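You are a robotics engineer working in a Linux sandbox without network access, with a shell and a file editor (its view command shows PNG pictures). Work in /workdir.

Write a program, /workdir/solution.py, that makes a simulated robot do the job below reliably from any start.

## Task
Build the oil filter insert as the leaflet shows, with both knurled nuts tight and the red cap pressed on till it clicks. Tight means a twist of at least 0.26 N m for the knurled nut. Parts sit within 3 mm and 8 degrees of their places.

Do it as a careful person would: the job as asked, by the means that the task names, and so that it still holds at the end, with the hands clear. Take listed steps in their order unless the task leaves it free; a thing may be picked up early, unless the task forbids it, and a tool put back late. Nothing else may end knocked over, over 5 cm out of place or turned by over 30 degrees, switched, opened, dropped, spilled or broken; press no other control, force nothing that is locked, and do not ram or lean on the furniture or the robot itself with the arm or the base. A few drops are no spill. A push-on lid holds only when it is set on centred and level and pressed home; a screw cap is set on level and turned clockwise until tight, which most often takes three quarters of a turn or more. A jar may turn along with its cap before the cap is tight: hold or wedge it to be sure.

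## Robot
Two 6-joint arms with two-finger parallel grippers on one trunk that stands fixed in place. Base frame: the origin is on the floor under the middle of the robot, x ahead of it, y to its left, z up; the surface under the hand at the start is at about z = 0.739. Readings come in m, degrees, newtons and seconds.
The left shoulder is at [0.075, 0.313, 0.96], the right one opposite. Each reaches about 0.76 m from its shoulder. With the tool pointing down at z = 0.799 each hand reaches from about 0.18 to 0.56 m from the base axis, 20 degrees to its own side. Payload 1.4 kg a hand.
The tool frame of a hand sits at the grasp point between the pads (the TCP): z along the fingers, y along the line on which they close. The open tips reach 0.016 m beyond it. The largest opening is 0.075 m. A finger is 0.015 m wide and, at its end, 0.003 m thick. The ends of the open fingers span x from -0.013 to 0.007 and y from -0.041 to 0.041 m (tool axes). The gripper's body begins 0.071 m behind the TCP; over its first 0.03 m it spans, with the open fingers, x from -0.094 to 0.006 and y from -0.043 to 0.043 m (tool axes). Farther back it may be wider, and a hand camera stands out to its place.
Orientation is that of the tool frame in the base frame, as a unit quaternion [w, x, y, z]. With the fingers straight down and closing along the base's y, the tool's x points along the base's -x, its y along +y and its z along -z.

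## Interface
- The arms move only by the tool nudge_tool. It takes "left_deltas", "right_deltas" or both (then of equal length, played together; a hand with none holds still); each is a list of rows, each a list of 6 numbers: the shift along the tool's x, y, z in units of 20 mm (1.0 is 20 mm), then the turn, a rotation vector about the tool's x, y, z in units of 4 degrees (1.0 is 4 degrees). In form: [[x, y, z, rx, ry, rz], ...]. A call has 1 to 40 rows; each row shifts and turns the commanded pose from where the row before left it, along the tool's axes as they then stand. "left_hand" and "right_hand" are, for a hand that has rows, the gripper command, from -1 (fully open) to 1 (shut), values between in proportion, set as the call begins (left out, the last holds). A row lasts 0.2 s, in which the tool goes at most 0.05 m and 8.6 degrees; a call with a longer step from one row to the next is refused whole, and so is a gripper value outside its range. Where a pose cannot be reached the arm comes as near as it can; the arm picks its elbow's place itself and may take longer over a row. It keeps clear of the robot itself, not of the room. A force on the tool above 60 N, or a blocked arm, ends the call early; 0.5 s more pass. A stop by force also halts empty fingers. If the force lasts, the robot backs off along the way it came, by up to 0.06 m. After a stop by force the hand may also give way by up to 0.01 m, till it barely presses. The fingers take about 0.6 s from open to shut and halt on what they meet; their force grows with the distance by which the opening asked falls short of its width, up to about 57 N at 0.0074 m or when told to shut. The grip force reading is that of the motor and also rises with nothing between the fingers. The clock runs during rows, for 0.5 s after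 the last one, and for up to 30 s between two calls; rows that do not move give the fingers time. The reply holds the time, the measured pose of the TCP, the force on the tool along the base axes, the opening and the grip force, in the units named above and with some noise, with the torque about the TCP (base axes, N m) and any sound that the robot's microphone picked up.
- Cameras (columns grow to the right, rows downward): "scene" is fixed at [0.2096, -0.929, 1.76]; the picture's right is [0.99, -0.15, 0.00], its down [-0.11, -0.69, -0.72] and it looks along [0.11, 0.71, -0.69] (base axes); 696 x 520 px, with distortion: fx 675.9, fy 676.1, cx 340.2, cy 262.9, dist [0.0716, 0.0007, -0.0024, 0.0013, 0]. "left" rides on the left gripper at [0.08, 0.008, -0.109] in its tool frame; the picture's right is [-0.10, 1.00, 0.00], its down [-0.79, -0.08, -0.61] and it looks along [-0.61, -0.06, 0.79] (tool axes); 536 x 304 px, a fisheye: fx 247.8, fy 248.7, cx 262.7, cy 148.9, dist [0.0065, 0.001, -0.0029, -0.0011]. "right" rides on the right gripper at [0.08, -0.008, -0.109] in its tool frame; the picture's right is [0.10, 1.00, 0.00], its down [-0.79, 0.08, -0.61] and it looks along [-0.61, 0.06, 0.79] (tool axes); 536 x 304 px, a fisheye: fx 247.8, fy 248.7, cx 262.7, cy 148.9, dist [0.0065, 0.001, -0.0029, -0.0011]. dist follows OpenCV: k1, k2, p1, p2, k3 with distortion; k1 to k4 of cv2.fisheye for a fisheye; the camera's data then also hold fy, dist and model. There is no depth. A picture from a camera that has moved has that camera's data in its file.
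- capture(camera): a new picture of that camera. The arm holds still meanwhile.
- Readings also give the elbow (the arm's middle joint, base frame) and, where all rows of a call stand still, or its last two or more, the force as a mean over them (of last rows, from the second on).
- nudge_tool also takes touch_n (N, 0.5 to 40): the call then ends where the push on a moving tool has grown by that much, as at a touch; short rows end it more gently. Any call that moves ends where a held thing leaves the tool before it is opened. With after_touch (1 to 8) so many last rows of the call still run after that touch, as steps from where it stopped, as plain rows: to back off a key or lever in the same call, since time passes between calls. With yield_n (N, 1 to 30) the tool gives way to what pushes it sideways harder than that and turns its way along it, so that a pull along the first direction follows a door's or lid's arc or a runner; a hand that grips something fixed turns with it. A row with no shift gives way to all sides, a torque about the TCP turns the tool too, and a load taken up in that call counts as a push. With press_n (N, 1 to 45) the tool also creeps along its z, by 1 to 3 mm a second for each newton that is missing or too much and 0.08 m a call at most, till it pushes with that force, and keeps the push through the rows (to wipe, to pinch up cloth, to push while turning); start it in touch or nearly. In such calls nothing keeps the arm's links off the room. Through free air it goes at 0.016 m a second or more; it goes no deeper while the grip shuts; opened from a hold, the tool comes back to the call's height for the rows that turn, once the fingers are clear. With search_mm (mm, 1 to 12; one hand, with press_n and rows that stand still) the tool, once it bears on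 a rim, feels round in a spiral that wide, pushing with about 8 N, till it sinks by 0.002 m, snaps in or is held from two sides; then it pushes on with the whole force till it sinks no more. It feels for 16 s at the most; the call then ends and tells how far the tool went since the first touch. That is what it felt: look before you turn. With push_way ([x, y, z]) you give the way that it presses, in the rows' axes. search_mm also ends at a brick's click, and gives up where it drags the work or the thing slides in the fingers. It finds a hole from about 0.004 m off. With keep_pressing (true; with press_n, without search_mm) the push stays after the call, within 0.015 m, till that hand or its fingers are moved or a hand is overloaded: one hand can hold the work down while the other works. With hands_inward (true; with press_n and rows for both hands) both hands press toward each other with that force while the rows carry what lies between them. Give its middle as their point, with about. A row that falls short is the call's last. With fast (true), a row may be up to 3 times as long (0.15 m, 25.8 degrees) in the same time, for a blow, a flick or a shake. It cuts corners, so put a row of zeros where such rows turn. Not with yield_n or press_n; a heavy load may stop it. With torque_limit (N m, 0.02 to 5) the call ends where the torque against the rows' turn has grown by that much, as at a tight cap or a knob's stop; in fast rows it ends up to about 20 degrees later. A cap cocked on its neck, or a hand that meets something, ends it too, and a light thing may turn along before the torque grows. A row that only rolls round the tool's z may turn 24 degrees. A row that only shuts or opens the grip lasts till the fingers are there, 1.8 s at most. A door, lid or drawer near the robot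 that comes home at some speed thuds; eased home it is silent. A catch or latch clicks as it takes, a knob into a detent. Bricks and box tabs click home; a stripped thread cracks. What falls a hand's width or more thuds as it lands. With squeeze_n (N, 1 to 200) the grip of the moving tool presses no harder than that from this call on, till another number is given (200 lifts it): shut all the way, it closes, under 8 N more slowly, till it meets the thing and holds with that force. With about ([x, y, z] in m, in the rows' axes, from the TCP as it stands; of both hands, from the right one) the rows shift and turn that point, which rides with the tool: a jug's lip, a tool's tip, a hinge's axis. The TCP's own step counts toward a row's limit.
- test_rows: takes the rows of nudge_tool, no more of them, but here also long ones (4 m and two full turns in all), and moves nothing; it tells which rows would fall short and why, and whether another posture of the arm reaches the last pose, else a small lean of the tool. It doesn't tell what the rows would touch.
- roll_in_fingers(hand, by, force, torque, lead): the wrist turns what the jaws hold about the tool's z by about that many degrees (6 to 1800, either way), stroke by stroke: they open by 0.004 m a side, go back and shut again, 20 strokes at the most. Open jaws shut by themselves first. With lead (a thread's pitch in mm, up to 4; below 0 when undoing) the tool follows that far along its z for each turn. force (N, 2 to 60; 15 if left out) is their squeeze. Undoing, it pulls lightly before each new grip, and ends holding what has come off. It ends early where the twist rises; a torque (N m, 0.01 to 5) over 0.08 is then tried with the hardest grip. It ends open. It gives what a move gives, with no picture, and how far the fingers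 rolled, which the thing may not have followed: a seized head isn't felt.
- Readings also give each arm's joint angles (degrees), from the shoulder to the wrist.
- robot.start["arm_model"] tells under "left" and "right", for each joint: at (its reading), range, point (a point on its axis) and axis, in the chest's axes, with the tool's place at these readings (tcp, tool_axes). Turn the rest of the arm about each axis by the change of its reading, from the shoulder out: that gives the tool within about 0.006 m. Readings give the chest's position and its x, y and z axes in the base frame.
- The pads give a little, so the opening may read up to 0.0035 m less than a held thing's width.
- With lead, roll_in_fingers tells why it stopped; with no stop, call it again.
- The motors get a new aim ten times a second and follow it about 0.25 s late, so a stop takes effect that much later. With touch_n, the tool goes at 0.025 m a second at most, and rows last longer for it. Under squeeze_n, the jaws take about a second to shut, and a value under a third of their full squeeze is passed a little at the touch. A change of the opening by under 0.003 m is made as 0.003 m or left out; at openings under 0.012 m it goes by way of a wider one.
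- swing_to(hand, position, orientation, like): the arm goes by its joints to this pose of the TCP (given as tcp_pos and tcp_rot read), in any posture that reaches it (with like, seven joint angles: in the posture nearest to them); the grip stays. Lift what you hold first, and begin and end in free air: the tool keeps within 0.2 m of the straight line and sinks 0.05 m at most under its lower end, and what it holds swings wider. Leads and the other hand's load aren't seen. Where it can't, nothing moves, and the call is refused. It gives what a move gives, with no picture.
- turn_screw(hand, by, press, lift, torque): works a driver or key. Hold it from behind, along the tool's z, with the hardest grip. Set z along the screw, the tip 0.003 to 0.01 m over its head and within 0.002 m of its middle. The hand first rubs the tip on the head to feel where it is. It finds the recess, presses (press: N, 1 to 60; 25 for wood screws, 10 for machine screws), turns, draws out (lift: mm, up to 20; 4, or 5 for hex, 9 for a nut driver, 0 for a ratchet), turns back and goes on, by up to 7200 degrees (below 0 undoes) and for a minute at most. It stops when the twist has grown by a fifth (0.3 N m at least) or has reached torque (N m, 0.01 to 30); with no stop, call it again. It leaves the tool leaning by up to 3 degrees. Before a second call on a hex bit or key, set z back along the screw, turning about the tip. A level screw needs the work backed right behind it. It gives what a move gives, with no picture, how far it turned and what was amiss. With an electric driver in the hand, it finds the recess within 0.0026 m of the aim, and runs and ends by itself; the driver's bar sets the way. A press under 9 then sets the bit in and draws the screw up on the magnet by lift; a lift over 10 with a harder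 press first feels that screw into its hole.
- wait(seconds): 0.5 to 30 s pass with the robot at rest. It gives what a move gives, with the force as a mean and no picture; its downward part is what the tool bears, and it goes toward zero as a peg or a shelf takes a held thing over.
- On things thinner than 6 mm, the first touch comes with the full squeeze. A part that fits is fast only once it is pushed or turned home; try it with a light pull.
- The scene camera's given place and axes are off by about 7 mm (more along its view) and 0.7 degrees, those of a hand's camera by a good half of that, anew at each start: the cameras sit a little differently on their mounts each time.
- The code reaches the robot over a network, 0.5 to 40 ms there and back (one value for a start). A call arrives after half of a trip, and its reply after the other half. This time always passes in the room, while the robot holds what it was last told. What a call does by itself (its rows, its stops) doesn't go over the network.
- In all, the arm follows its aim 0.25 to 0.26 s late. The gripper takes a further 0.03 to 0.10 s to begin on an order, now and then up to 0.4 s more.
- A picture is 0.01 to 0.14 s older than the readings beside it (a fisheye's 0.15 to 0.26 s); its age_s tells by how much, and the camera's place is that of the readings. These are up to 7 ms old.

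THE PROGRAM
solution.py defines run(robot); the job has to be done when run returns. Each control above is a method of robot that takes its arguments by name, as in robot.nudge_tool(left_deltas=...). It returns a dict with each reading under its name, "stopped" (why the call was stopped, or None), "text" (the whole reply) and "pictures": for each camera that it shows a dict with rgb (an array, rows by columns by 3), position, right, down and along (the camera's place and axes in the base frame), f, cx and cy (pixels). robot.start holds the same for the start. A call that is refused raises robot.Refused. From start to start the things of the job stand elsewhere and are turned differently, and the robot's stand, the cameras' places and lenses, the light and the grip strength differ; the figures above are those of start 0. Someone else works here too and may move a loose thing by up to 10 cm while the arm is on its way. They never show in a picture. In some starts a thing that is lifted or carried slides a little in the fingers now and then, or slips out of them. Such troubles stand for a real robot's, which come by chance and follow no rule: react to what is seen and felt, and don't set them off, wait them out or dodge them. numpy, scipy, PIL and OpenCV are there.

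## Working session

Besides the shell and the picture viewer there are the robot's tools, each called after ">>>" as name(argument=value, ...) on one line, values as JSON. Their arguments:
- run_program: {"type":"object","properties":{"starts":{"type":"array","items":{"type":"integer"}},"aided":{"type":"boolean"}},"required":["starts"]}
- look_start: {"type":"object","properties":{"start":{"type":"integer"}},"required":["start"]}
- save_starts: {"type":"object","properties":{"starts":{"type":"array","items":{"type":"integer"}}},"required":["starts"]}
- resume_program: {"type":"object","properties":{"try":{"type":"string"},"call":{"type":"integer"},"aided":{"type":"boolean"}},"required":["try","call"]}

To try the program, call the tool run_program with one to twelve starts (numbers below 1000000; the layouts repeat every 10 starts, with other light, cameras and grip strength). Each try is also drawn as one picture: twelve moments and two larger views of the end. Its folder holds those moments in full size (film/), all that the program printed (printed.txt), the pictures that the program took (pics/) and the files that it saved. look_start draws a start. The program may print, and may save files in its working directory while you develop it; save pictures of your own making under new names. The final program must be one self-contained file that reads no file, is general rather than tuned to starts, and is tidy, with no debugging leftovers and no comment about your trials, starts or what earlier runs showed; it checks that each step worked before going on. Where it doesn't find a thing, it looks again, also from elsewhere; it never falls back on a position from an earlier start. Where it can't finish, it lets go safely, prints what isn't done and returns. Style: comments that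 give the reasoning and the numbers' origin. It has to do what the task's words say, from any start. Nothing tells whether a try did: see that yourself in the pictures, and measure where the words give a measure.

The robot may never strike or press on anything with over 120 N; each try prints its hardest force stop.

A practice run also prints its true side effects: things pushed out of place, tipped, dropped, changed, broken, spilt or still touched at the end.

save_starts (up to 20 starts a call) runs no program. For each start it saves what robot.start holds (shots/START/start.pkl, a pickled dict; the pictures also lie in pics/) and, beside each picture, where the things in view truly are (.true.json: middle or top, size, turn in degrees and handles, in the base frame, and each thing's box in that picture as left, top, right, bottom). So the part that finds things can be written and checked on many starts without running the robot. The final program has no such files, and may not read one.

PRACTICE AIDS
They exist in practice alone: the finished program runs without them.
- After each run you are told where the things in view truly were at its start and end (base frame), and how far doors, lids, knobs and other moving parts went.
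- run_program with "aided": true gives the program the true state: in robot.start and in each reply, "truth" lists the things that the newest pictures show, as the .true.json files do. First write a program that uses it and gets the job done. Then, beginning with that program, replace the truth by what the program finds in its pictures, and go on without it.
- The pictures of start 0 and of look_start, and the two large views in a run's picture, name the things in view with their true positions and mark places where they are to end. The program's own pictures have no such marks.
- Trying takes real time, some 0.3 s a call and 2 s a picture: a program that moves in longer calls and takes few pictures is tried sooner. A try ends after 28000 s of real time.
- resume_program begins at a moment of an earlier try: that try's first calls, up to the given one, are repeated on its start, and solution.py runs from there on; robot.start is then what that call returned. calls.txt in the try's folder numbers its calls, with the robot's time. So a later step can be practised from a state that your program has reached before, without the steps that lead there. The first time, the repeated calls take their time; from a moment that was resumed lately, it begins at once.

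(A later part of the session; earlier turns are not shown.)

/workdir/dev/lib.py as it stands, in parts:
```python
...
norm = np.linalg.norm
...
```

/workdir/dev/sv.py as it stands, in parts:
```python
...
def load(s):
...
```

```bash
cd /workdir/dev; cat t74.py | cut -c1-250; cat > t117.py <<'E'
import pickle,sys,numpy as np
L=pickle.load(open('../runs/%s/log.pkl'%sys.argv[1],'rb'));lo,hi=map(int,sys.argv[2:4])
f=lambda v,k=1:','.join('%.0f'%(x*k) for x in v)
from scipy.spatial.transform import Rotation as R
for n,k,a,r in L:
    if lo<=n<=hi and k=='nudge_tool':
        h='left' if 'left_deltas' in a else 'right';w,*x=r[h+'_tcp_rot'];M=R.from_quat([*x,w]).as_matrix()
        T=[t for t in r.get('truth') or [] if t['name']=='knurled nut' and np.linalg.norm(np.subtract(t['centre'],r[h+'_tcp_pos']))<.05]
        print(n,len(a[h+'_deltas']),'tcp',f(r[h+'_tcp_pos'],1e3),'hd %.1f'%np.degrees(np.arctan2(M[1,1],M[0,1])),'F',f(r[h+'_ft_force']),'T',r[h+'_ft_torque'],'w%.1f'%(r[h+'_width']*1e3),r[h+'_finger_force'],*['%s y%s'%(f(t['centre'],1e3),t.get('yaw')) for t in T],(r.get('stopped') or '')[:18])
E
python3 t117.py 090_start105 818 872
```

```text
import pickle,sys,re,numpy as np
for s in sys.argv[2:]:
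    d='../runs/%s_start%s/'%(sys.argv[1],s);log={n:(k,a,r) for n,k,a,r in pickle.load(open(d+'log.pkl','rb'))}
    for l in open(d+'log.txt'):
        t=l.split()
        if len(t)>2 and t[1]=='stroke': h=t[2];print(s,*t[1:6])
        if t and t[0]=='turns':
            n=int(t[2]);m=len(l.split('TROUBLE')[0].split())-3
            def yaw(r):
                c=[(np.linalg.norm(np.subtract(x['centre'],r[h+'_tcp_pos'])),x['yaw']) for x in r['truth'] if 'knurled' in x['name']]
                return '%.0f'%min(c)[1] if c and min(c)[0]<.06 else '?'
            R=[log[k][2] for k in range(n-1,n+m+1)]
            print('  ',t[1],'F%.0f'%R[1][h+'_finger_force'],'w %.1f %.1f %.1f'%tuple(R[i][h+'_width']*1e3 for i in(0,1,-1)),'T',*['%.0f'%(100*r[h+'_ft_torque'][2]) for r in R],'yaw',yaw(R[0]),yaw(R[1]),yaw(R[-1]))
818 4 tcp 536,-50,902 hd -177.1 F -4,-1,-1 T [0.04, -0.19, -0.06] w24.8 54.9 
819 25 tcp 532,-38,902 hd 56.1 F -1,-1,1 T [-0.18, 0.19, 0.02] w24.8 55.4 
820 3 tcp 532,-38,902 hd 55.9 F -2,-2,-0 T [0.01, 0.05, 0.03] w35.9 0.1 
821 25 tcp 536,-51,903 hd -176.9 F -4,-1,-1 T [-0.03, -0.02, -0.01] w35.9 0.1 
822 4 tcp 536,-50,903 hd -176.8 F -4,-0,0 T [-0.03, -0.23, -0.03] w24.6 55.2 
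823 40 tcp 531,-39,902 hd 64.9 F -10,-10,0 T [0.2, -0.18, 0.09] w24.6 55.3 
824 6 tcp 531,-39,902 hd 56.5 F -2,-1,0 T [0.09, 0.04, 0.15] w24.6 54.9 
825 3 tcp 532,-38,901 hd 55.9 F -6,-6,-2 T [0.03, 0.0, 0.05] w35.4 0.0 
826 25 tcp 536,-52,902 hd -176.8 F -4,0,-1 T [-0.03, -0.04, 0.0] w35.4 0.2 
827 4 tcp 536,-51,903 hd -176.8 F -4,-1,1 T [0.0, -0.22, -0.1] w24.4 54.4 
828 40 tcp 535,-50,903 hd -178.4 F -6,-0,-3 T [0.11, -0.01, -0.06] w24.4 55.3 stopped in row 3 (
829 4 tcp 535,-49,903 hd 180.0 F 4,1,1 T [-0.08, 0.14, 0.21] w24.4 55.3 
830 4 tcp 535,-49,903 hd 178.3 F 3,0,0 T [0.09, -0.05, 0.15] w24.4 55.0 
831 4 tcp 534,-49,903 hd 176.3 F 4,0,1 T [0.09, 0.13, 0.17] w24.4 54.9 
832 4 tcp 534,-49,903 hd 174.7 F 4,-0,0 T [0.0, -0.06, 0.17] w24.4 55.1 
833 4 tcp 534,-49,903 hd 172.9 F 3,-0,-1 T [0.04, -0.05, 0.22] w24.4 55.3 
834 4 tcp 534,-48,903 hd 170.8 F 5,-0,-1 T [0.02, -0.02, 0.24] w24.4 55.2 
835 4 tcp 534,-48,903 hd 169.4 F 3,0,1 T [-0.05, -0.08, 0.34] w24.4 55.4 
836 4 tcp 534,-48,903 hd 167.2 F 4,-1,1 T [-0.1, -0.04, 0.38] w24.6 55.2 
837 4 tcp 535,-49,903 hd 167.1 F 3,1,-1 T [-0.01, 0.12, 0.09] w24.6 55.0 
838 3 tcp 534,-49,902 hd 167.2 F 3,1,-0 T [0.0, 0.02, 0.02] w35.4 0.0 
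839 6 tcp 536,-50,904 hd -176.8 F -3,-1,-1 T [-0.02, 0.01, -0.02] w35.4 0.0 
840 4 tcp 536,-51,904 hd -176.8 F -4,-1,1 T [-0.04, 0.04, 0.03] w24.8 54.5 
841 40 tcp 535,-49,905 hd -178.6 F -4,0,-2 T [0.07, 0.08, -0.02] w24.6 54.8 stopped in row 2 (
842 4 tcp 535,-48,904 hd 179.5 F 5,0,1 T [-0.07, 0.22, 0.14] w24.6 55.0 
843 4 tcp 535,-47,904 hd 177.2 F 4,0,2 T [-0.02, -0.04, -0.03] w24.6 55.3 
844 4 tcp 535,-47,904 hd 174.7 F 2,1,0 T [0.1, -0.09, -0.04] w24.4 54.8 
845 4 tcp 535,-47,904 hd 172.5 F 4,0,1 T [0.09, -0.13, 0.0] w24.2 55.5 
846 4 tcp 536,-49,904 hd 172.6 F -2,-1,-0 T [-0.02, 0.08, -0.09] w24.2 55.3 
847 3 tcp 535,-48,905 hd 172.9 F -2,-1,0 T [-0.03, -0.02, -0.01] w35.2 0.0 
848 5 tcp 536,-50,904 hd -176.5 F -2,-1,-0 T [0.0, 0.01, -0.03] w35.2 0.1 
849 4 tcp 536,-50,904 hd -176.1 F -3,-0,-0 T [-0.03, 0.08, 0.04] w24.8 55.1 
850 40 tcp 535,-48,904 hd -177.1 F -5,-1,-2 T [0.13, 0.08, -0.05] w24.8 55.5 stopped in row 2 (
851 4 tcp 535,-48,904 hd -179.1 F 2,-0,1 T [-0.09, 0.27, 0.11] w24.6 54.9 
852 4 tcp 534,-48,904 hd 178.8 F 3,1,1 T [-0.04, 0.25, 0.16] w24.6 54.7 
853 4 tcp 534,-48,904 hd 176.1 F 1,-0,0 T [-0.07, 0.15, 0.05] w24.4 54.7 
854 4 tcp 535,-47,904 hd 173.7 F 4,1,2 T [-0.03, 0.13, 0.08] w24.4 54.8 
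855 4 tcp 535,-48,904 hd 173.9 F -4,-0,-0 T [-0.14, 0.25, -0.08] w24.4 55.3 
856 3 tcp 535,-47,905 hd 173.9 F 1,-1,-1 T [0.03, 0.01, -0.07] w35.2 0.1 
857 5 tcp 536,-50,904 hd -176.4 F -5,-0,-0 T [-0.06, -0.01, -0.02] w35.2 0.1 
858 4 tcp 536,-50,904 hd -176.3 F -2,-0,1 T [-0.07, 0.04, 0.02] w24.8 54.7 
859 40 tcp 535,-49,904 hd -177.8 F -4,0,-2 T [0.07, 0.18, -0.09] w24.6 55.2 stopped in row 2 (
860 4 tcp 535,-48,904 hd -179.5 F 4,1,2 T [-0.03, 0.33, 0.14] w24.6 55.7 
861 4 tcp 535,-48,904 hd 178.0 F 2,0,-0 T [0.0, 0.11, 0.07] w24.6 54.9 
862 4 tcp 535,-47,904 hd 175.7 F 3,0,1 T [0.11, -0.06, -0.03] w24.4 55.1 
863 4 tcp 535,-47,904 hd 173.4 F 3,0,1 T [-0.08, 0.23, 0.13] w24.4 55.2 
864 4 tcp 534,-47,904 hd 173.5 F 2,0,-0 T [-0.03, 0.31, -0.04] w24.4 54.9 
865 3 tcp 534,-46,905 hd 173.9 F -3,-1,-1 T [-0.01, 0.04, -0.07] w35.2 0.2 
866 5 tcp 536,-49,904 hd -176.2 F -3,0,-1 T [-0.04, -0.04, 0.02] w35.2 0.0 
867 4 tcp 536,-50,903 hd -176.3 F -4,0,0 T [-0.07, 0.04, -0.01] w24.8 55.4 
868 40 tcp 535,-47,903 hd -177.7 F -2,-1,-1 T [0.13, 0.03, -0.04] w24.6 54.6 stopped in row 2 (
869 4 tcp 535,-47,903 hd -179.3 F 3,1,0 T [0.05, 0.01, 0.04] w24.6 54.7 
870 4 tcp 535,-47,903 hd 178.2 F 4,1,-0 T [-0.03, 0.11, 0.04] w24.6 55.2 
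871 4 tcp 535,-46,903 hd 175.8 F 4,1,0 T [0.04, -0.03, 0.01] w24.4 54.8 
872 4 tcp 536,-46,903 hd 173.5 F 4,1,0 T [0.08, -0.06, 0.05] w24.4 56.1 
```

```bash
cd /workdir; for d in runs/090_start* runs/087_start*; do echo -n "$d: "; grep -a "stroke\|turns" $d/log.txt | awk '/stroke/{if(n)printf "%d strokes, last: %s | ",n,last; n=0; printf "%s %s ",$3,$4} /turns/{n++; last=$(NF-2)" "$(NF-1)" "$NF} END{printf "%d strokes, last: %s\n",n,last}'; done | cut -c1-200
```

```text
runs/090_start102: left 40 3 strokes, last: 0.40 0.46 0.59 | right 60 5 strokes, last: 793 0.52 0.42
runs/090_start104: left 15 1 strokes, last: 0.40 0.45 0.49 | right 10 1 strokes, last: 0.44 0.44 0.52
runs/090_start105: left 50 8 strokes, last: 0.35 0.29 0.22 | right 45 26 strokes, last: 0.22 0.21 0.07
runs/090_start106: left 55 5 strokes, last: 0.34 0.38 0.56 | right 55 3 strokes, last: 0.25 0.41 0.48
runs/090_start107: left 10 1 strokes, last: 0.42 0.45 0.50 | left 45 2 strokes, last: 0.35 0.49 0.47
runs/090_start109: left 45 8 strokes, last: 0.33 0.48 0.50 | right 40 7 strokes, last: 0.22 0.35 0.61
runs/090_start110: left 10 1 strokes, last: 0.36 0.47 0.48 | right 30 4 strokes, last: 0.24 0.44 0.47
runs/090_start111: left 60 8 strokes, last: 0.26 0.18 0.31 | right 55 8 strokes, last: 0.37 0.35 0.26
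runs/090_start93: left 0 1 strokes, last: 0.35 0.40 0.49 | left 10 4 strokes, last: 0.20 0.43 0.49
runs/090_start98: left 25 2 strokes, last: 0.27 0.45 0.49 | right 25 1 strokes, last: 0.37 0.43 0.47
runs/087_start82: left 40 9 strokes, last: 0.28 0.45 0.47 | right 60 14 strokes, last: 0.27 0.18 0.10
runs/087_start83: left 0 1 strokes, last: 0.34 0.43 0.54 | left 10 1 strokes, last: 0.40 0.41 0.49
runs/087_start84: left 15 1 strokes, last: 0.39 0.45 0.52 | right 10 1 strokes, last: 0.39 0.46 0.52
runs/087_start85: left 50 5 strokes, last: 0.40 0.41 0.48 | right 45 2 strokes, last: 0.33 0.46 0.50
runs/087_start86: left 55 4 strokes, last: 0.29 0.39 0.55 | right 55 4 strokes, last: 0.31 0.47 0.50
runs/087_start87: left 10 1 strokes, last: 0.35 0.45 0.47 | left 45 2 strokes, last: 0.45 0.39 0.56
runs/087_start88: left 25 3 strokes, last: 0.32 0.42 0.50 | right 25 1 strokes, last: 0.37 0.42 0.47
runs/087_start89: left 45 1 strokes, last: 0.33 0.45 0.51 | right 45 4 strokes, last: 0.35 0.41 0.49
runs/087_start90: left 10 2 strokes, last: 0.38 0.43 0.46 | right 30 1 strokes, last: 0.35 0.49 0.53
runs/087_start91: left 60 3 strokes, last: 0.27 0.38 0.51 | right 55 3 strokes, last: 0.41 0.46 0.47
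```

```bash
cd /workdir/dev; python3 t74.py 090 104 111 109 102 106 | cut -c1-130; python3 t74.py 090 105 | head -10 | cut -c1-130;  python3 t74.py 087 82 | cut -c1-130
```

```text
104 stroke left 15 40 -92
   5.99 F54 w 24.8 24.8 25.0 T 0 -1 18 33 37 40 45 49 yaw ? ? ?
104 stroke right 10 100 -32
   5.98 F54 w 24.7 24.7 24.6 T -3 -6 19 29 28 35 40 44 44 52 yaw 164 118 106
111 stroke left 60 38 -82
   6.02 F59 w 24.5 24.5 24.7 T -8 6 17 18 21 17 26 30 29 28 yaw ? ? ?
   6.05 F59 w 24.7 24.3 24.8 T -13 -18 19 23 31 50 32 28 25 23 yaw ? ? ?
   6.07 F59 w 24.8 24.3 24.8 T -5 -5 15 28 34 34 31 32 21 19 yaw ? ? ?
   6.10 F60 w 24.8 24.7 24.8 T -6 -4 8 -1 26 28 26 26 28 22 yaw ? ? ?
   6.13 F58 w 25.0 24.5 24.5 T 5 -11 20 34 27 33 16 12 20 23 yaw ? ? ?
   6.16 F59 w 24.8 24.8 24.7 T 1 -7 17 14 30 37 30 26 21 21 yaw ? ? ?
   6.18 F59 w 24.8 24.8 24.3 T -6 -6 9 15 28 44 29 29 14 11 yaw ? ? ?
   6.21 F58 w 25.0 24.8 24.3 T -7 -16 14 27 26 33 26 26 18 31 yaw ? ? ?
111 stroke right 55 90 -30
   6.01 F59 w 24.3 24.3 24.5 T -3 -1 19 21 19 21 25 26 30 41 yaw -167 -178 170
   6.03 F60 w 24.7 24.7 24.1 T 11 -2 19 21 21 17 9 5 -1 6 yaw 170 170 169
   6.06 F58 w 24.7 24.7 24.1 T 9 -10 22 24 18 24 5 0 18 29 yaw 169 169 169
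   6.09 F58 w 24.7 24.7 24.5 T 7 11 30 20 24 11 0 15 25 35 yaw 169 169 169
   6.12 F59 w 24.7 24.7 24.7 T 1 -2 16 25 8 17 13 26 44 34 yaw 169 168 168
   6.14 F59 w 24.7 24.7 24.7 T 4 1 16 15 14 3 27 38 26 30 yaw 168 168 167
   6.17 F59 w 24.5 24.5 24.8 T 1 6 25 26 14 7 18 38 30 29 yaw 167 167 166
   6.20 F59 w 24.5 24.5 24.8 T 7 1 30 22 9 8 31 37 35 26 yaw 166 166 166
109 stroke left 45 23 -90
   5.96 F55 w 24.3 24.3 24.3 T 1 -4 6 18 14 17 24 39 27 36 yaw ? ? ?
   5.99 F55 w 24.3 24.3 24.6 T 6 7 24 34 34 29 27 24 20 20 yaw ? ? ?
   6.02 F55 w 24.0 24.3 24.3 T 0 -4 29 41 34 27 24 22 20 8 yaw ? ? ?
   6.04 F56 w 24.0 24.0 24.3 T 0 -3 30 37 38 33 26 16 3 9 yaw ? ? ?
   6.07 F55 w 24.0 24.0 24.0 T 2 -6 38 42 38 29 30 14 8 28 yaw ? ? ?
   6.10 F55 w 24.3 24.0 24.3 T -5 -1 30 42 30 31 21 8 28 39 yaw ? ? ?
   6.13 F55 w 24.3 24.0 24.6 T 6 -9 36 33 31 21 10 18 36 50 yaw ? ? ?
   6.16 F55 w 24.3 24.3 24.6 T -4 -3 32 43 32 23 7 33 48 50 yaw ? ? ?
109 stroke right 40 75 -45
   5.93 F55 w 24.3 24.3 24.3 T -2 -4 13 17 21 23 28 41 yaw -81 170 160
   5.96 F55 w 24.6 24.3 24.6 T -3 8 36 33 32 31 29 25 26 22 yaw 160 159 157
   5.99 F55 w 24.3 24.3 24.3 T -4 7 32 38 28 31 25 21 14 8 yaw 157 157 156
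   6.01 F55 w 24.0 24.3 24.3 T -6 -2 35 43 40 29 31 17 12 7 yaw 156 156 155
   6.04 F55 w 24.3 24.3 24.0 T -4 -7 32 36 36 29 22 15 22 31 yaw 155 155 155
   6.07 F55 w 24.0 24.0 24.3 T -3 -8 38 40 36 27 14 7 34 44 yaw 155 155 154
   6.10 F56 w 24.3 24.3 24.3 T 1 -16 28 40 35 26 19 22 35 61 yaw 154 154 153
102 stroke left 40 45 -82
   0.29 F60 w 24.8 24.8 24.8 T 7 -7 15 19 14 17 11 13 19 17 yaw ? ? ?
   5.96 F60 w 25.2 25.2 25.2 T 16 0 24 27 30 31 33 32 44 44 yaw ? ? ?
   5.99 F60 w 24.5 24.1 24.5 T 16 -4 27 38 40 46 59 yaw ? ? ?
102 stroke right 60 90 -30
   0.72 F61 w 24.8 24.8 24.8 T -3 -11 3 10 8 10 yaw 159 141 135
   2.55 F60 w 24.5 24.5 24.5 T 4 -7 21 26 25 18 23 19 16 20 yaw -99 -164 -179
   5.94 F60 w 24.8 24.8 24.8 T -6 -2 13 17 19 26 26 28 31 33 yaw 66 44 31
   5.96 F59 w 25.2 25.2 24.8 T -2 -3 25 31 32 31 29 41 39 44 yaw 31 31 20
   5.99 F60 w 24.5 24.5 24.8 T -7 11 52 42 yaw 20 20 17
106 stroke left 55 38 -82
   2.19 F54 w 24.3 24.3 24.3 T -1 -3 21 9 19 20 16 19 18 15 yaw 170 100 85
   4.01 F54 w 24.3 24.3 24.3 T -5 -4 4 7 11 10 yaw -157 148 141
   5.91 F54 w 24.3 24.3 24.3 T 4 3 13 13 18 25 30 32 29 40 yaw -99 176 163
   5.94 F54 w 25.0 24.6 24.5 T 0 0 16 27 21 29 30 41 35 48 yaw 163 164 153
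   5.96 F54 w 25.0 25.0 24.6 T 13 -1 28 35 30 33 24 34 38 56 yaw 153 153 151
106 stroke right 55 90 -38
   5.41 F55 w 25.0 25.0 25.0 T 3 -6 -1 12 18 16 11 13 6 11 yaw ? ? ?
   5.93 F55 w 25.0 25.0 25.0 T 5 3 20 14 21 34 33 40 41 45 yaw ? ? ?
   5.96 F54 w 24.6 24.3 24.5 T -3 11 10 22 23 28 25 41 48 yaw ? ? ?
105 stroke left 50 38 -82
   5.94 F54 w 24.4 24.4 24.6 T 5 1 14 22 19 23 27 32 26 29 yaw -159 97 88
   5.97 F55 w 24.6 24.6 24.4 T 4 -2 22 23 22 15 20 7 5 22 yaw 88 88 88
   6.00 F55 w 24.6 24.6 24.4 T 7 -7 23 19 18 19 -2 4 22 27 yaw 88 88 88
   6.03 F55 w 24.6 24.6 24.4 T 11 -1 25 21 12 20 6 15 27 36 yaw 88 87 87
   6.05 F55 w 24.6 24.6 24.6 T 7 13 17 15 11 11 18 27 25 35 yaw 87 87 86
   6.08 F55 w 24.6 24.6 24.8 T 8 1 23 19 11 9 22 29 35 25 yaw 86 86 85
   6.11 F54 w 24.6 24.6 24.8 T 12 -6 27 28 7 9 30 41 30 26 yaw 85 85 85
   6.14 F55 w 24.4 24.6 24.8 T 15 8 30 21 9 10 35 35 29 22 yaw 85 85 84
105 stroke right 45 97 -30
82 stroke left 40 45 -82
   5.98 F60 w 24.8 24.8 24.8 T 3 0 18 23 23 22 17 13 yaw ? ? ?
   6.00 F60 w 24.8 24.8 24.2 T 4 3 13 5 -5 5 yaw ? ? ?
   6.03 F60 w 24.8 24.8 24.2 T 7 4 10 -2 10 18 yaw ? ? ?
   6.06 F59 w 24.8 24.5 24.2 T -1 3 -1 9 -3 22 yaw ? ? ?
   6.09 F60 w 24.8 24.8 24.2 T -1 9 12 16 9 10 yaw ? ? ?
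   6.12 F60 w 24.8 24.5 24.5 T 3 10 -2 15 20 19 20 21 22 38 yaw ? ? ?
   6.14 F60 w 24.8 24.8 24.2 T 7 -2 18 23 10 -2 16 12 28 40 yaw ? ? ?
   6.17 F60 w 24.5 24.5 24.2 T 5 11 29 27 22 14 4 14 30 50 yaw ? ? ?
   6.20 F60 w 24.5 24.5 24.5 T 15 7 28 27 14 4 10 28 45 47 yaw ? ? ?
82 stroke right 60 90 -30
   6.02 F61 w 24.2 24.2 24.2 T -1 -2 -3 11 18 22 15 22 33 33 yaw 46 43 32
   6.05 F60 w 24.8 24.8 24.2 T 3 -14 16 21 4 7 -1 26 25 36 yaw 32 32 31
   6.08 F60 w 24.8 24.8 24.2 T 4 -8 14 6 17 7 yaw 31 31 31
   6.10 F60 w 24.8 24.8 24.2 T -5 -6 8 7 4 12 yaw 31 31 31
   6.13 F60 w 24.8 24.8 24.2 T 0 -13 6 9 4 8 yaw 31 31 31
   6.16 F60 w 24.8 24.8 24.5 T -6 -11 22 9 3 17 26 33 40 31 yaw 31 31 31
   6.19 F60 w 24.8 24.8 24.2 T -7 -1 14 9 2 9 yaw 31 31 31
   6.21 F60 w 24.8 24.8 24.2 T 2 6 6 14 10 5 yaw 31 31 30
   6.24 F60 w 24.8 24.8 24.2 T 5 -10 18 6 8 -1 yaw 31 31 30
   6.27 F60 w 24.8 24.8 24.8 T -1 -3 18 7 10 32 29 41 34 30 yaw 31 31 30
   6.30 F60 w 24.8 24.8 24.8 T 12 -3 15 12 13 23 31 38 30 24 yaw 30 30 29
   6.33 F60 w 24.8 24.8 24.8 T 0 -1 13 18 6 20 41 34 21 19 yaw 29 29 29
   6.35 F60 w 24.8 24.8 24.5 T -6 1 31 18 23 24 33 42 32 20 yaw 29 29 28
   6.38 F59 w 24.8 24.8 24.5 T -3 0 15 16 23 34 33 27 18 10 yaw 28 28 27
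```

```bash
cd /workdir && cmp solution.py tmp/final_089.py && echo same && wc solution.py && ls src dev | head -200
```

```text
same
  2183  15499 113593 solution.py
dev:
__pycache__
build.sh
bundle.py
cases.py
ck.py
common.py
devbot.py
e1.py
ed.py
errfit.py
ev.py
fake.py
fing.py
fit1.py
fit2.py
fit3.py
kin.py
lg.py
lib.py
logs.py
main_a.py
main_b.py
main_c.py
main_close.py
main_d.py
main_e.py
main_f.py
main_g.py
main_h.py
main_i.py
main_j.py
main_k.py
main_l.py
main_survey.py
mc.py
mont.py
plot.py
rec.py
show.py
stocks.py
stray.py
stray2.py
strip.py
supports.py
sv.py
t1.py
t10.py
t100.py
t101.py
t102.py
t103.py
t104.py
t105.py
t106.py
t107.py
t108.py
t109.py
t11.py
t110.py
t111.py
t112.py
t113.py
t114.py
t115.py
t116.py
t117.py
t12.py
t13.py
t14.py
t15.py
t16.py
t17.py
t18.py
t19.py
t2.py
t20.py
t21.py
t22.py
t23.py
t24.py
t25.py
t26.py
t27.py
t28.py
t29.py
t3.py
t30.py
t31.py
t32.py
t33.py
t34.py
t35.py
t36.py
t37.py
t38.py
t39.py
t4.py
t40.py
t41.py
t42.py
t43.py
t44.py
t45.py
t46.py
t47.py
t48.py
t49.py
t5.py
t50.py
t51.py
t52.py
t53.py
t54.py
t55.sh
t56.py
t57.py
t58.py
t59.py
t6.py
t60.py
t61.py
t62.py
t63.py
t64.py
t65.py
t66.py
t67.py
t68.py
t69.py
t7.py
t70.py
t71.py
t72.py
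t73.py
t74.py
t75.py
t76.py
t77.py
t78.py
t79.py
t8.py
t80.py
t81.py
t82.py
t83.py
t84.py
t85.py
t86.py
t87.py
t88.py
t89.py
t9.py
t90.py
t91.py
t92.py
t93.py
texts.py
undef.py

src:
a_basics.py
b_vision.py
c_parts.py
d_hand.py
e_model.py
f_arm.py
g_space.py
h_a_search.py
h_bench.py
i_plan.py
j_job.py
k_job.py
```

```bash
cd /workdir && cat src/k_job.py
```

```text
# ---------------------------------------------------------------- the job

class Job(Handling):
    ATTEMPTS = 8  # at one seat, before giving up
    # A free nut reads 0.05 N m, and readings scatter by 0.1: FIRM is safely past the 0.26 asked
    # for. Pads that creep before that have to show ENOUGH, which is less than they gave in motion.
    FIRM, ENOUGH = 0.44, 0.29

    def __init__(self, robot):
        super().__init__(robot)
        self.tight = []  # the seats of the nuts that have been tightened

    @property
    def clicked(self):
        """The cap snaps as it goes on, and pops if it comes off again."""
        return [sound for sound in self.sounds if sound in ("snap", "pop")][-1:] == ["snap"]

    def is_fast(self, seat):
        if seat.shape is CAP:
            return self.clicked and seat.place[2] < CAP_LEVEL + 4 * MM
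        return seat.shape is not NUT or seat in self.tight

    def to_do(self):
        return [seat for seat in self.seats if seat not in self.things or not self.is_fast(seat)]

    def build(self):
        self.get_ready()
        self.look_around()
        attempts, in_doubt = collections.Counter(), False
        while self.to_do() or in_doubt:
            seat = (self.to_do() or self.seats[-1:])[0]
            # The plate covers all that went before, so that is looked over first.
            in_doubt |= seat.shape is PLATE and not attempts[seat]
            attempts[seat] += 1
            if attempts[seat] > 2 * self.ATTEMPTS:
                raise Trouble(f"too many attempts at the {seat.shape.name}")
            try:
                if in_doubt:
                    self.free_hands()
                    self.look_around(seat.shape)
                    in_doubt = False
                else:
                    self.work_on(seat)
            except Trouble as trouble:
                print(f"Looking again, since {trouble}.")
                say(' TROUBLE', self.arms[0].robot.n, trouble)
                in_doubt = True

    def work_on(self, seat):
        if seat.shape is NUT and seat in self.things:
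            return self.tighten(seat)
        if seat in self.things:
            _, arm, index, _ = self.plan([seat], seat)
            self.grasp(arm, seat, index)
            return self.click_on(arm)
        arm = self.fetch(seat)
        # A hand that leans by over 50 degrees gives way at the wrist and cannot press; it takes the cap anew.
        if seat.shape is CAP and arm.held is seat and lean_of(arm.tool) > 127 * DEG:
            return self.click_on(arm)
        self.let_go(arm)

    def fetch(self, seat):
        """Sets a part in the seat, or down on its way there; returns the arm, which still holds it."""
        loose = [thing for thing in self.things if thing.shape is seat.shape and thing not in self.seats]
        if not loose:
            raise Trouble(f"no loose {seat.shape.name} is to be seen")
        in_the_way = [thing for thing in loose if norm(thing.middle[:2]) < BASE.radius]
        thing, arm, index, place = self.plan(in_the_way or loose, seat)
        say(arm.robot.n, seat.shape.name[:5], arm.name[0], '%.0f/%.0f' % (LEANS[index[1]] / DEG, seat.shape.holds[index[0]] * 1e3), '' if place is seat else 'STOPOVER', end='')
        self.tight = [other for other in self.tight if other is not seat]
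        self.grasp(arm, thing, index)
        self.lift(arm, thing, 4 * MM)
        if seat.shape is CAP:
            self.sounds.clear()  # an earlier click no longer counts
        self.put(arm, place)
        return arm

    def strokes(self, nut):
        """The arm that turns the nut best, its grasp, and the headings at which a stroke starts and ends."""
        order, options = np.argsort(-wrap(SPINS)), []
        for arm in self.arms:
            cost = rate_grasps(Space(arm, self.posts(arm)), nut, NARROW + MM)[0]
            for lean, grasp, row in zip(LEANS, grasp_poses(NUT)[0, :, 0], cost):
                for fits, run in itertools.groupby(order, lambda k: row[k] < 0.7):
                    run = wrap(SPINS[list(run)])
                    half = min(np.ptp(run) / 2, 66 * DEG)
                    if fits and half > 10 * DEG:
                        options.append((half - 0.6 * abs(lean), arm, grasp, run.mean() + half, run.mean() - half))
        if not options:
            raise Trouble("no hand can turn the nut")
        return max(options, key=lambda option: option[0])[1:]

    def tighten(self, seat):
        """Runs a nut down by its six turns, stroke by stroke: the leaning hand swings round the rod."""
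        nut = Thing(NUT, upright([*seat.place[:2], PLATE_TOP + MM]))
        arm, grasp, first, last = self.strokes(nut)
        at = lambda heading: upright(nut.place, heading) @ grasp
        arc = lambda a, b, step: at(np.linspace(a, b, int(abs(a - b) / step) + 2)[1:])
        heading = lambda T: yaw_of(T @ inv(grasp))
        opening = 2 * (NUT.radius + NARROW + MM)
        self.stand_aside(self.other(arm))
        self.go_near(arm, at(first), opening)
        arm.approach(at(first), (14, 5))
        say(arm.robot.n, 'stroke', arm.name, round(180 - lean_of(grasp) / DEG), round(first / DEG), round(last / DEG), end='')
        turns, peaks = 0, []  # peaks are the twists reached since the nut last ran freely
        # Joint friction alone can pass 0.2 N m, so before the last turn it takes more to count.
        while turns < 9 and len(peaks) < 8 and sum(peak > self.FIRM for peak in peaks) < 1 + (turns < 5.5):
            arm.rest(4, opening=0)
            if abs(arm.width - 2 * NUT.radius) > 4 * MM:
                raise Trouble("the fingers missed the nut")
            step, limit = (3 * DEG, 0.2) if turns > 5.5 or peaks else (6 * DEG, 0.4)
            stopped = arm.trace(arc(first, last, step), torque_limit=limit)
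            reached = heading(arm.tool)
            turns += max(first - reached, 10 * DEG) / (2 * np.pi)
            peaks = peaks if first - reached < 45 * DEG else []
            # The faster the turn, the more twist creeping pads pass on.
            onward = np.arange(reached, last, -(2 + len(peaks) / 2) * DEG)[1:9]
            if stopped and len(onward):
                say('\n  turns %.2f' % turns, arm.robot.n, end='')
                peaks = [peak for peak in peaks + [self.twist(arm, at(onward))] if peak > 0.2]
            arm.rest(3, opening=opening)
            arm.trace(arc(heading(arm.target), first, 6 * DEG))
            arm.droop = (arm.droop + arm.meant - arm.q) / 2
        self.withdraw(arm)
        if max(peaks, default=0) < self.ENOUGH:
            raise Trouble("the nut does not get tight")
        seat.T = upright([*seat.place[:2], PLATE_TOP])
        self.tight.append(seat)

    def twist(self, arm, poses):
        """Turns on through the poses till the twist is firm; returns the most that two readings in a row gave."""
        readings, most = [0], 0
        for T in poses:
            arm.trace([T])
            readings.append(arm.reply[arm.name + "_ft_torque"][2])
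            say(' %.2f' % readings[-1], NUTYAW(arm), end='')
            most = max(most, np.mean(readings[-2:]))
            if most > self.FIRM or readings[-1] > 0.6 or (len(readings) > 4 and most < 0.15):
                break
        arm.glide(arm.tool)
        return most

    def click_on(self, arm):
        """Presses the held cap on, harder each time till it clicks, and lets it go. The fingers keep
        it level. The same push frees a shaft that sticks in the plate."""
        cap = arm.held
        for force in (22, 36, 48, 48):  # a push fit takes up to 38 N, and the links' give costs a tenth
            arm.push(force)
            self.raise_top(arm.carried[2, 3] - cap.place[2])
            note(str(force), offset(arm.carried, pose(CAP_LEVEL * EZ)), *self.sounds)
            if self.is_fast(cap) and force > PRESS:
                self.raise_top(CAP_LEVEL - cap.place[2])
                return self.let_go(arm)
            arm.glide(shifted(cap.T, -MM * EZ) @ inv(arm.grip))
        raise Trouble("the cap did not click")


def run(robot):
    job = Job(robot)
    try:
        job.build()
    except Trouble as trouble:
        print(f"Giving up: {trouble}.")
    try:
        job.free_hands()
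        for arm in job.arms:
            job.stand_aside(arm)
    except Trouble as trouble:
        print(f"The hands are not clear: {trouble}.")
    left = [seat.shape.name + (" (set on, but not fast)" if seat in job.things else "") for seat in job.to_do()]
    print("Not done: " + ", ".join(left) + "." if left else "The oil filter insert is built.")
```

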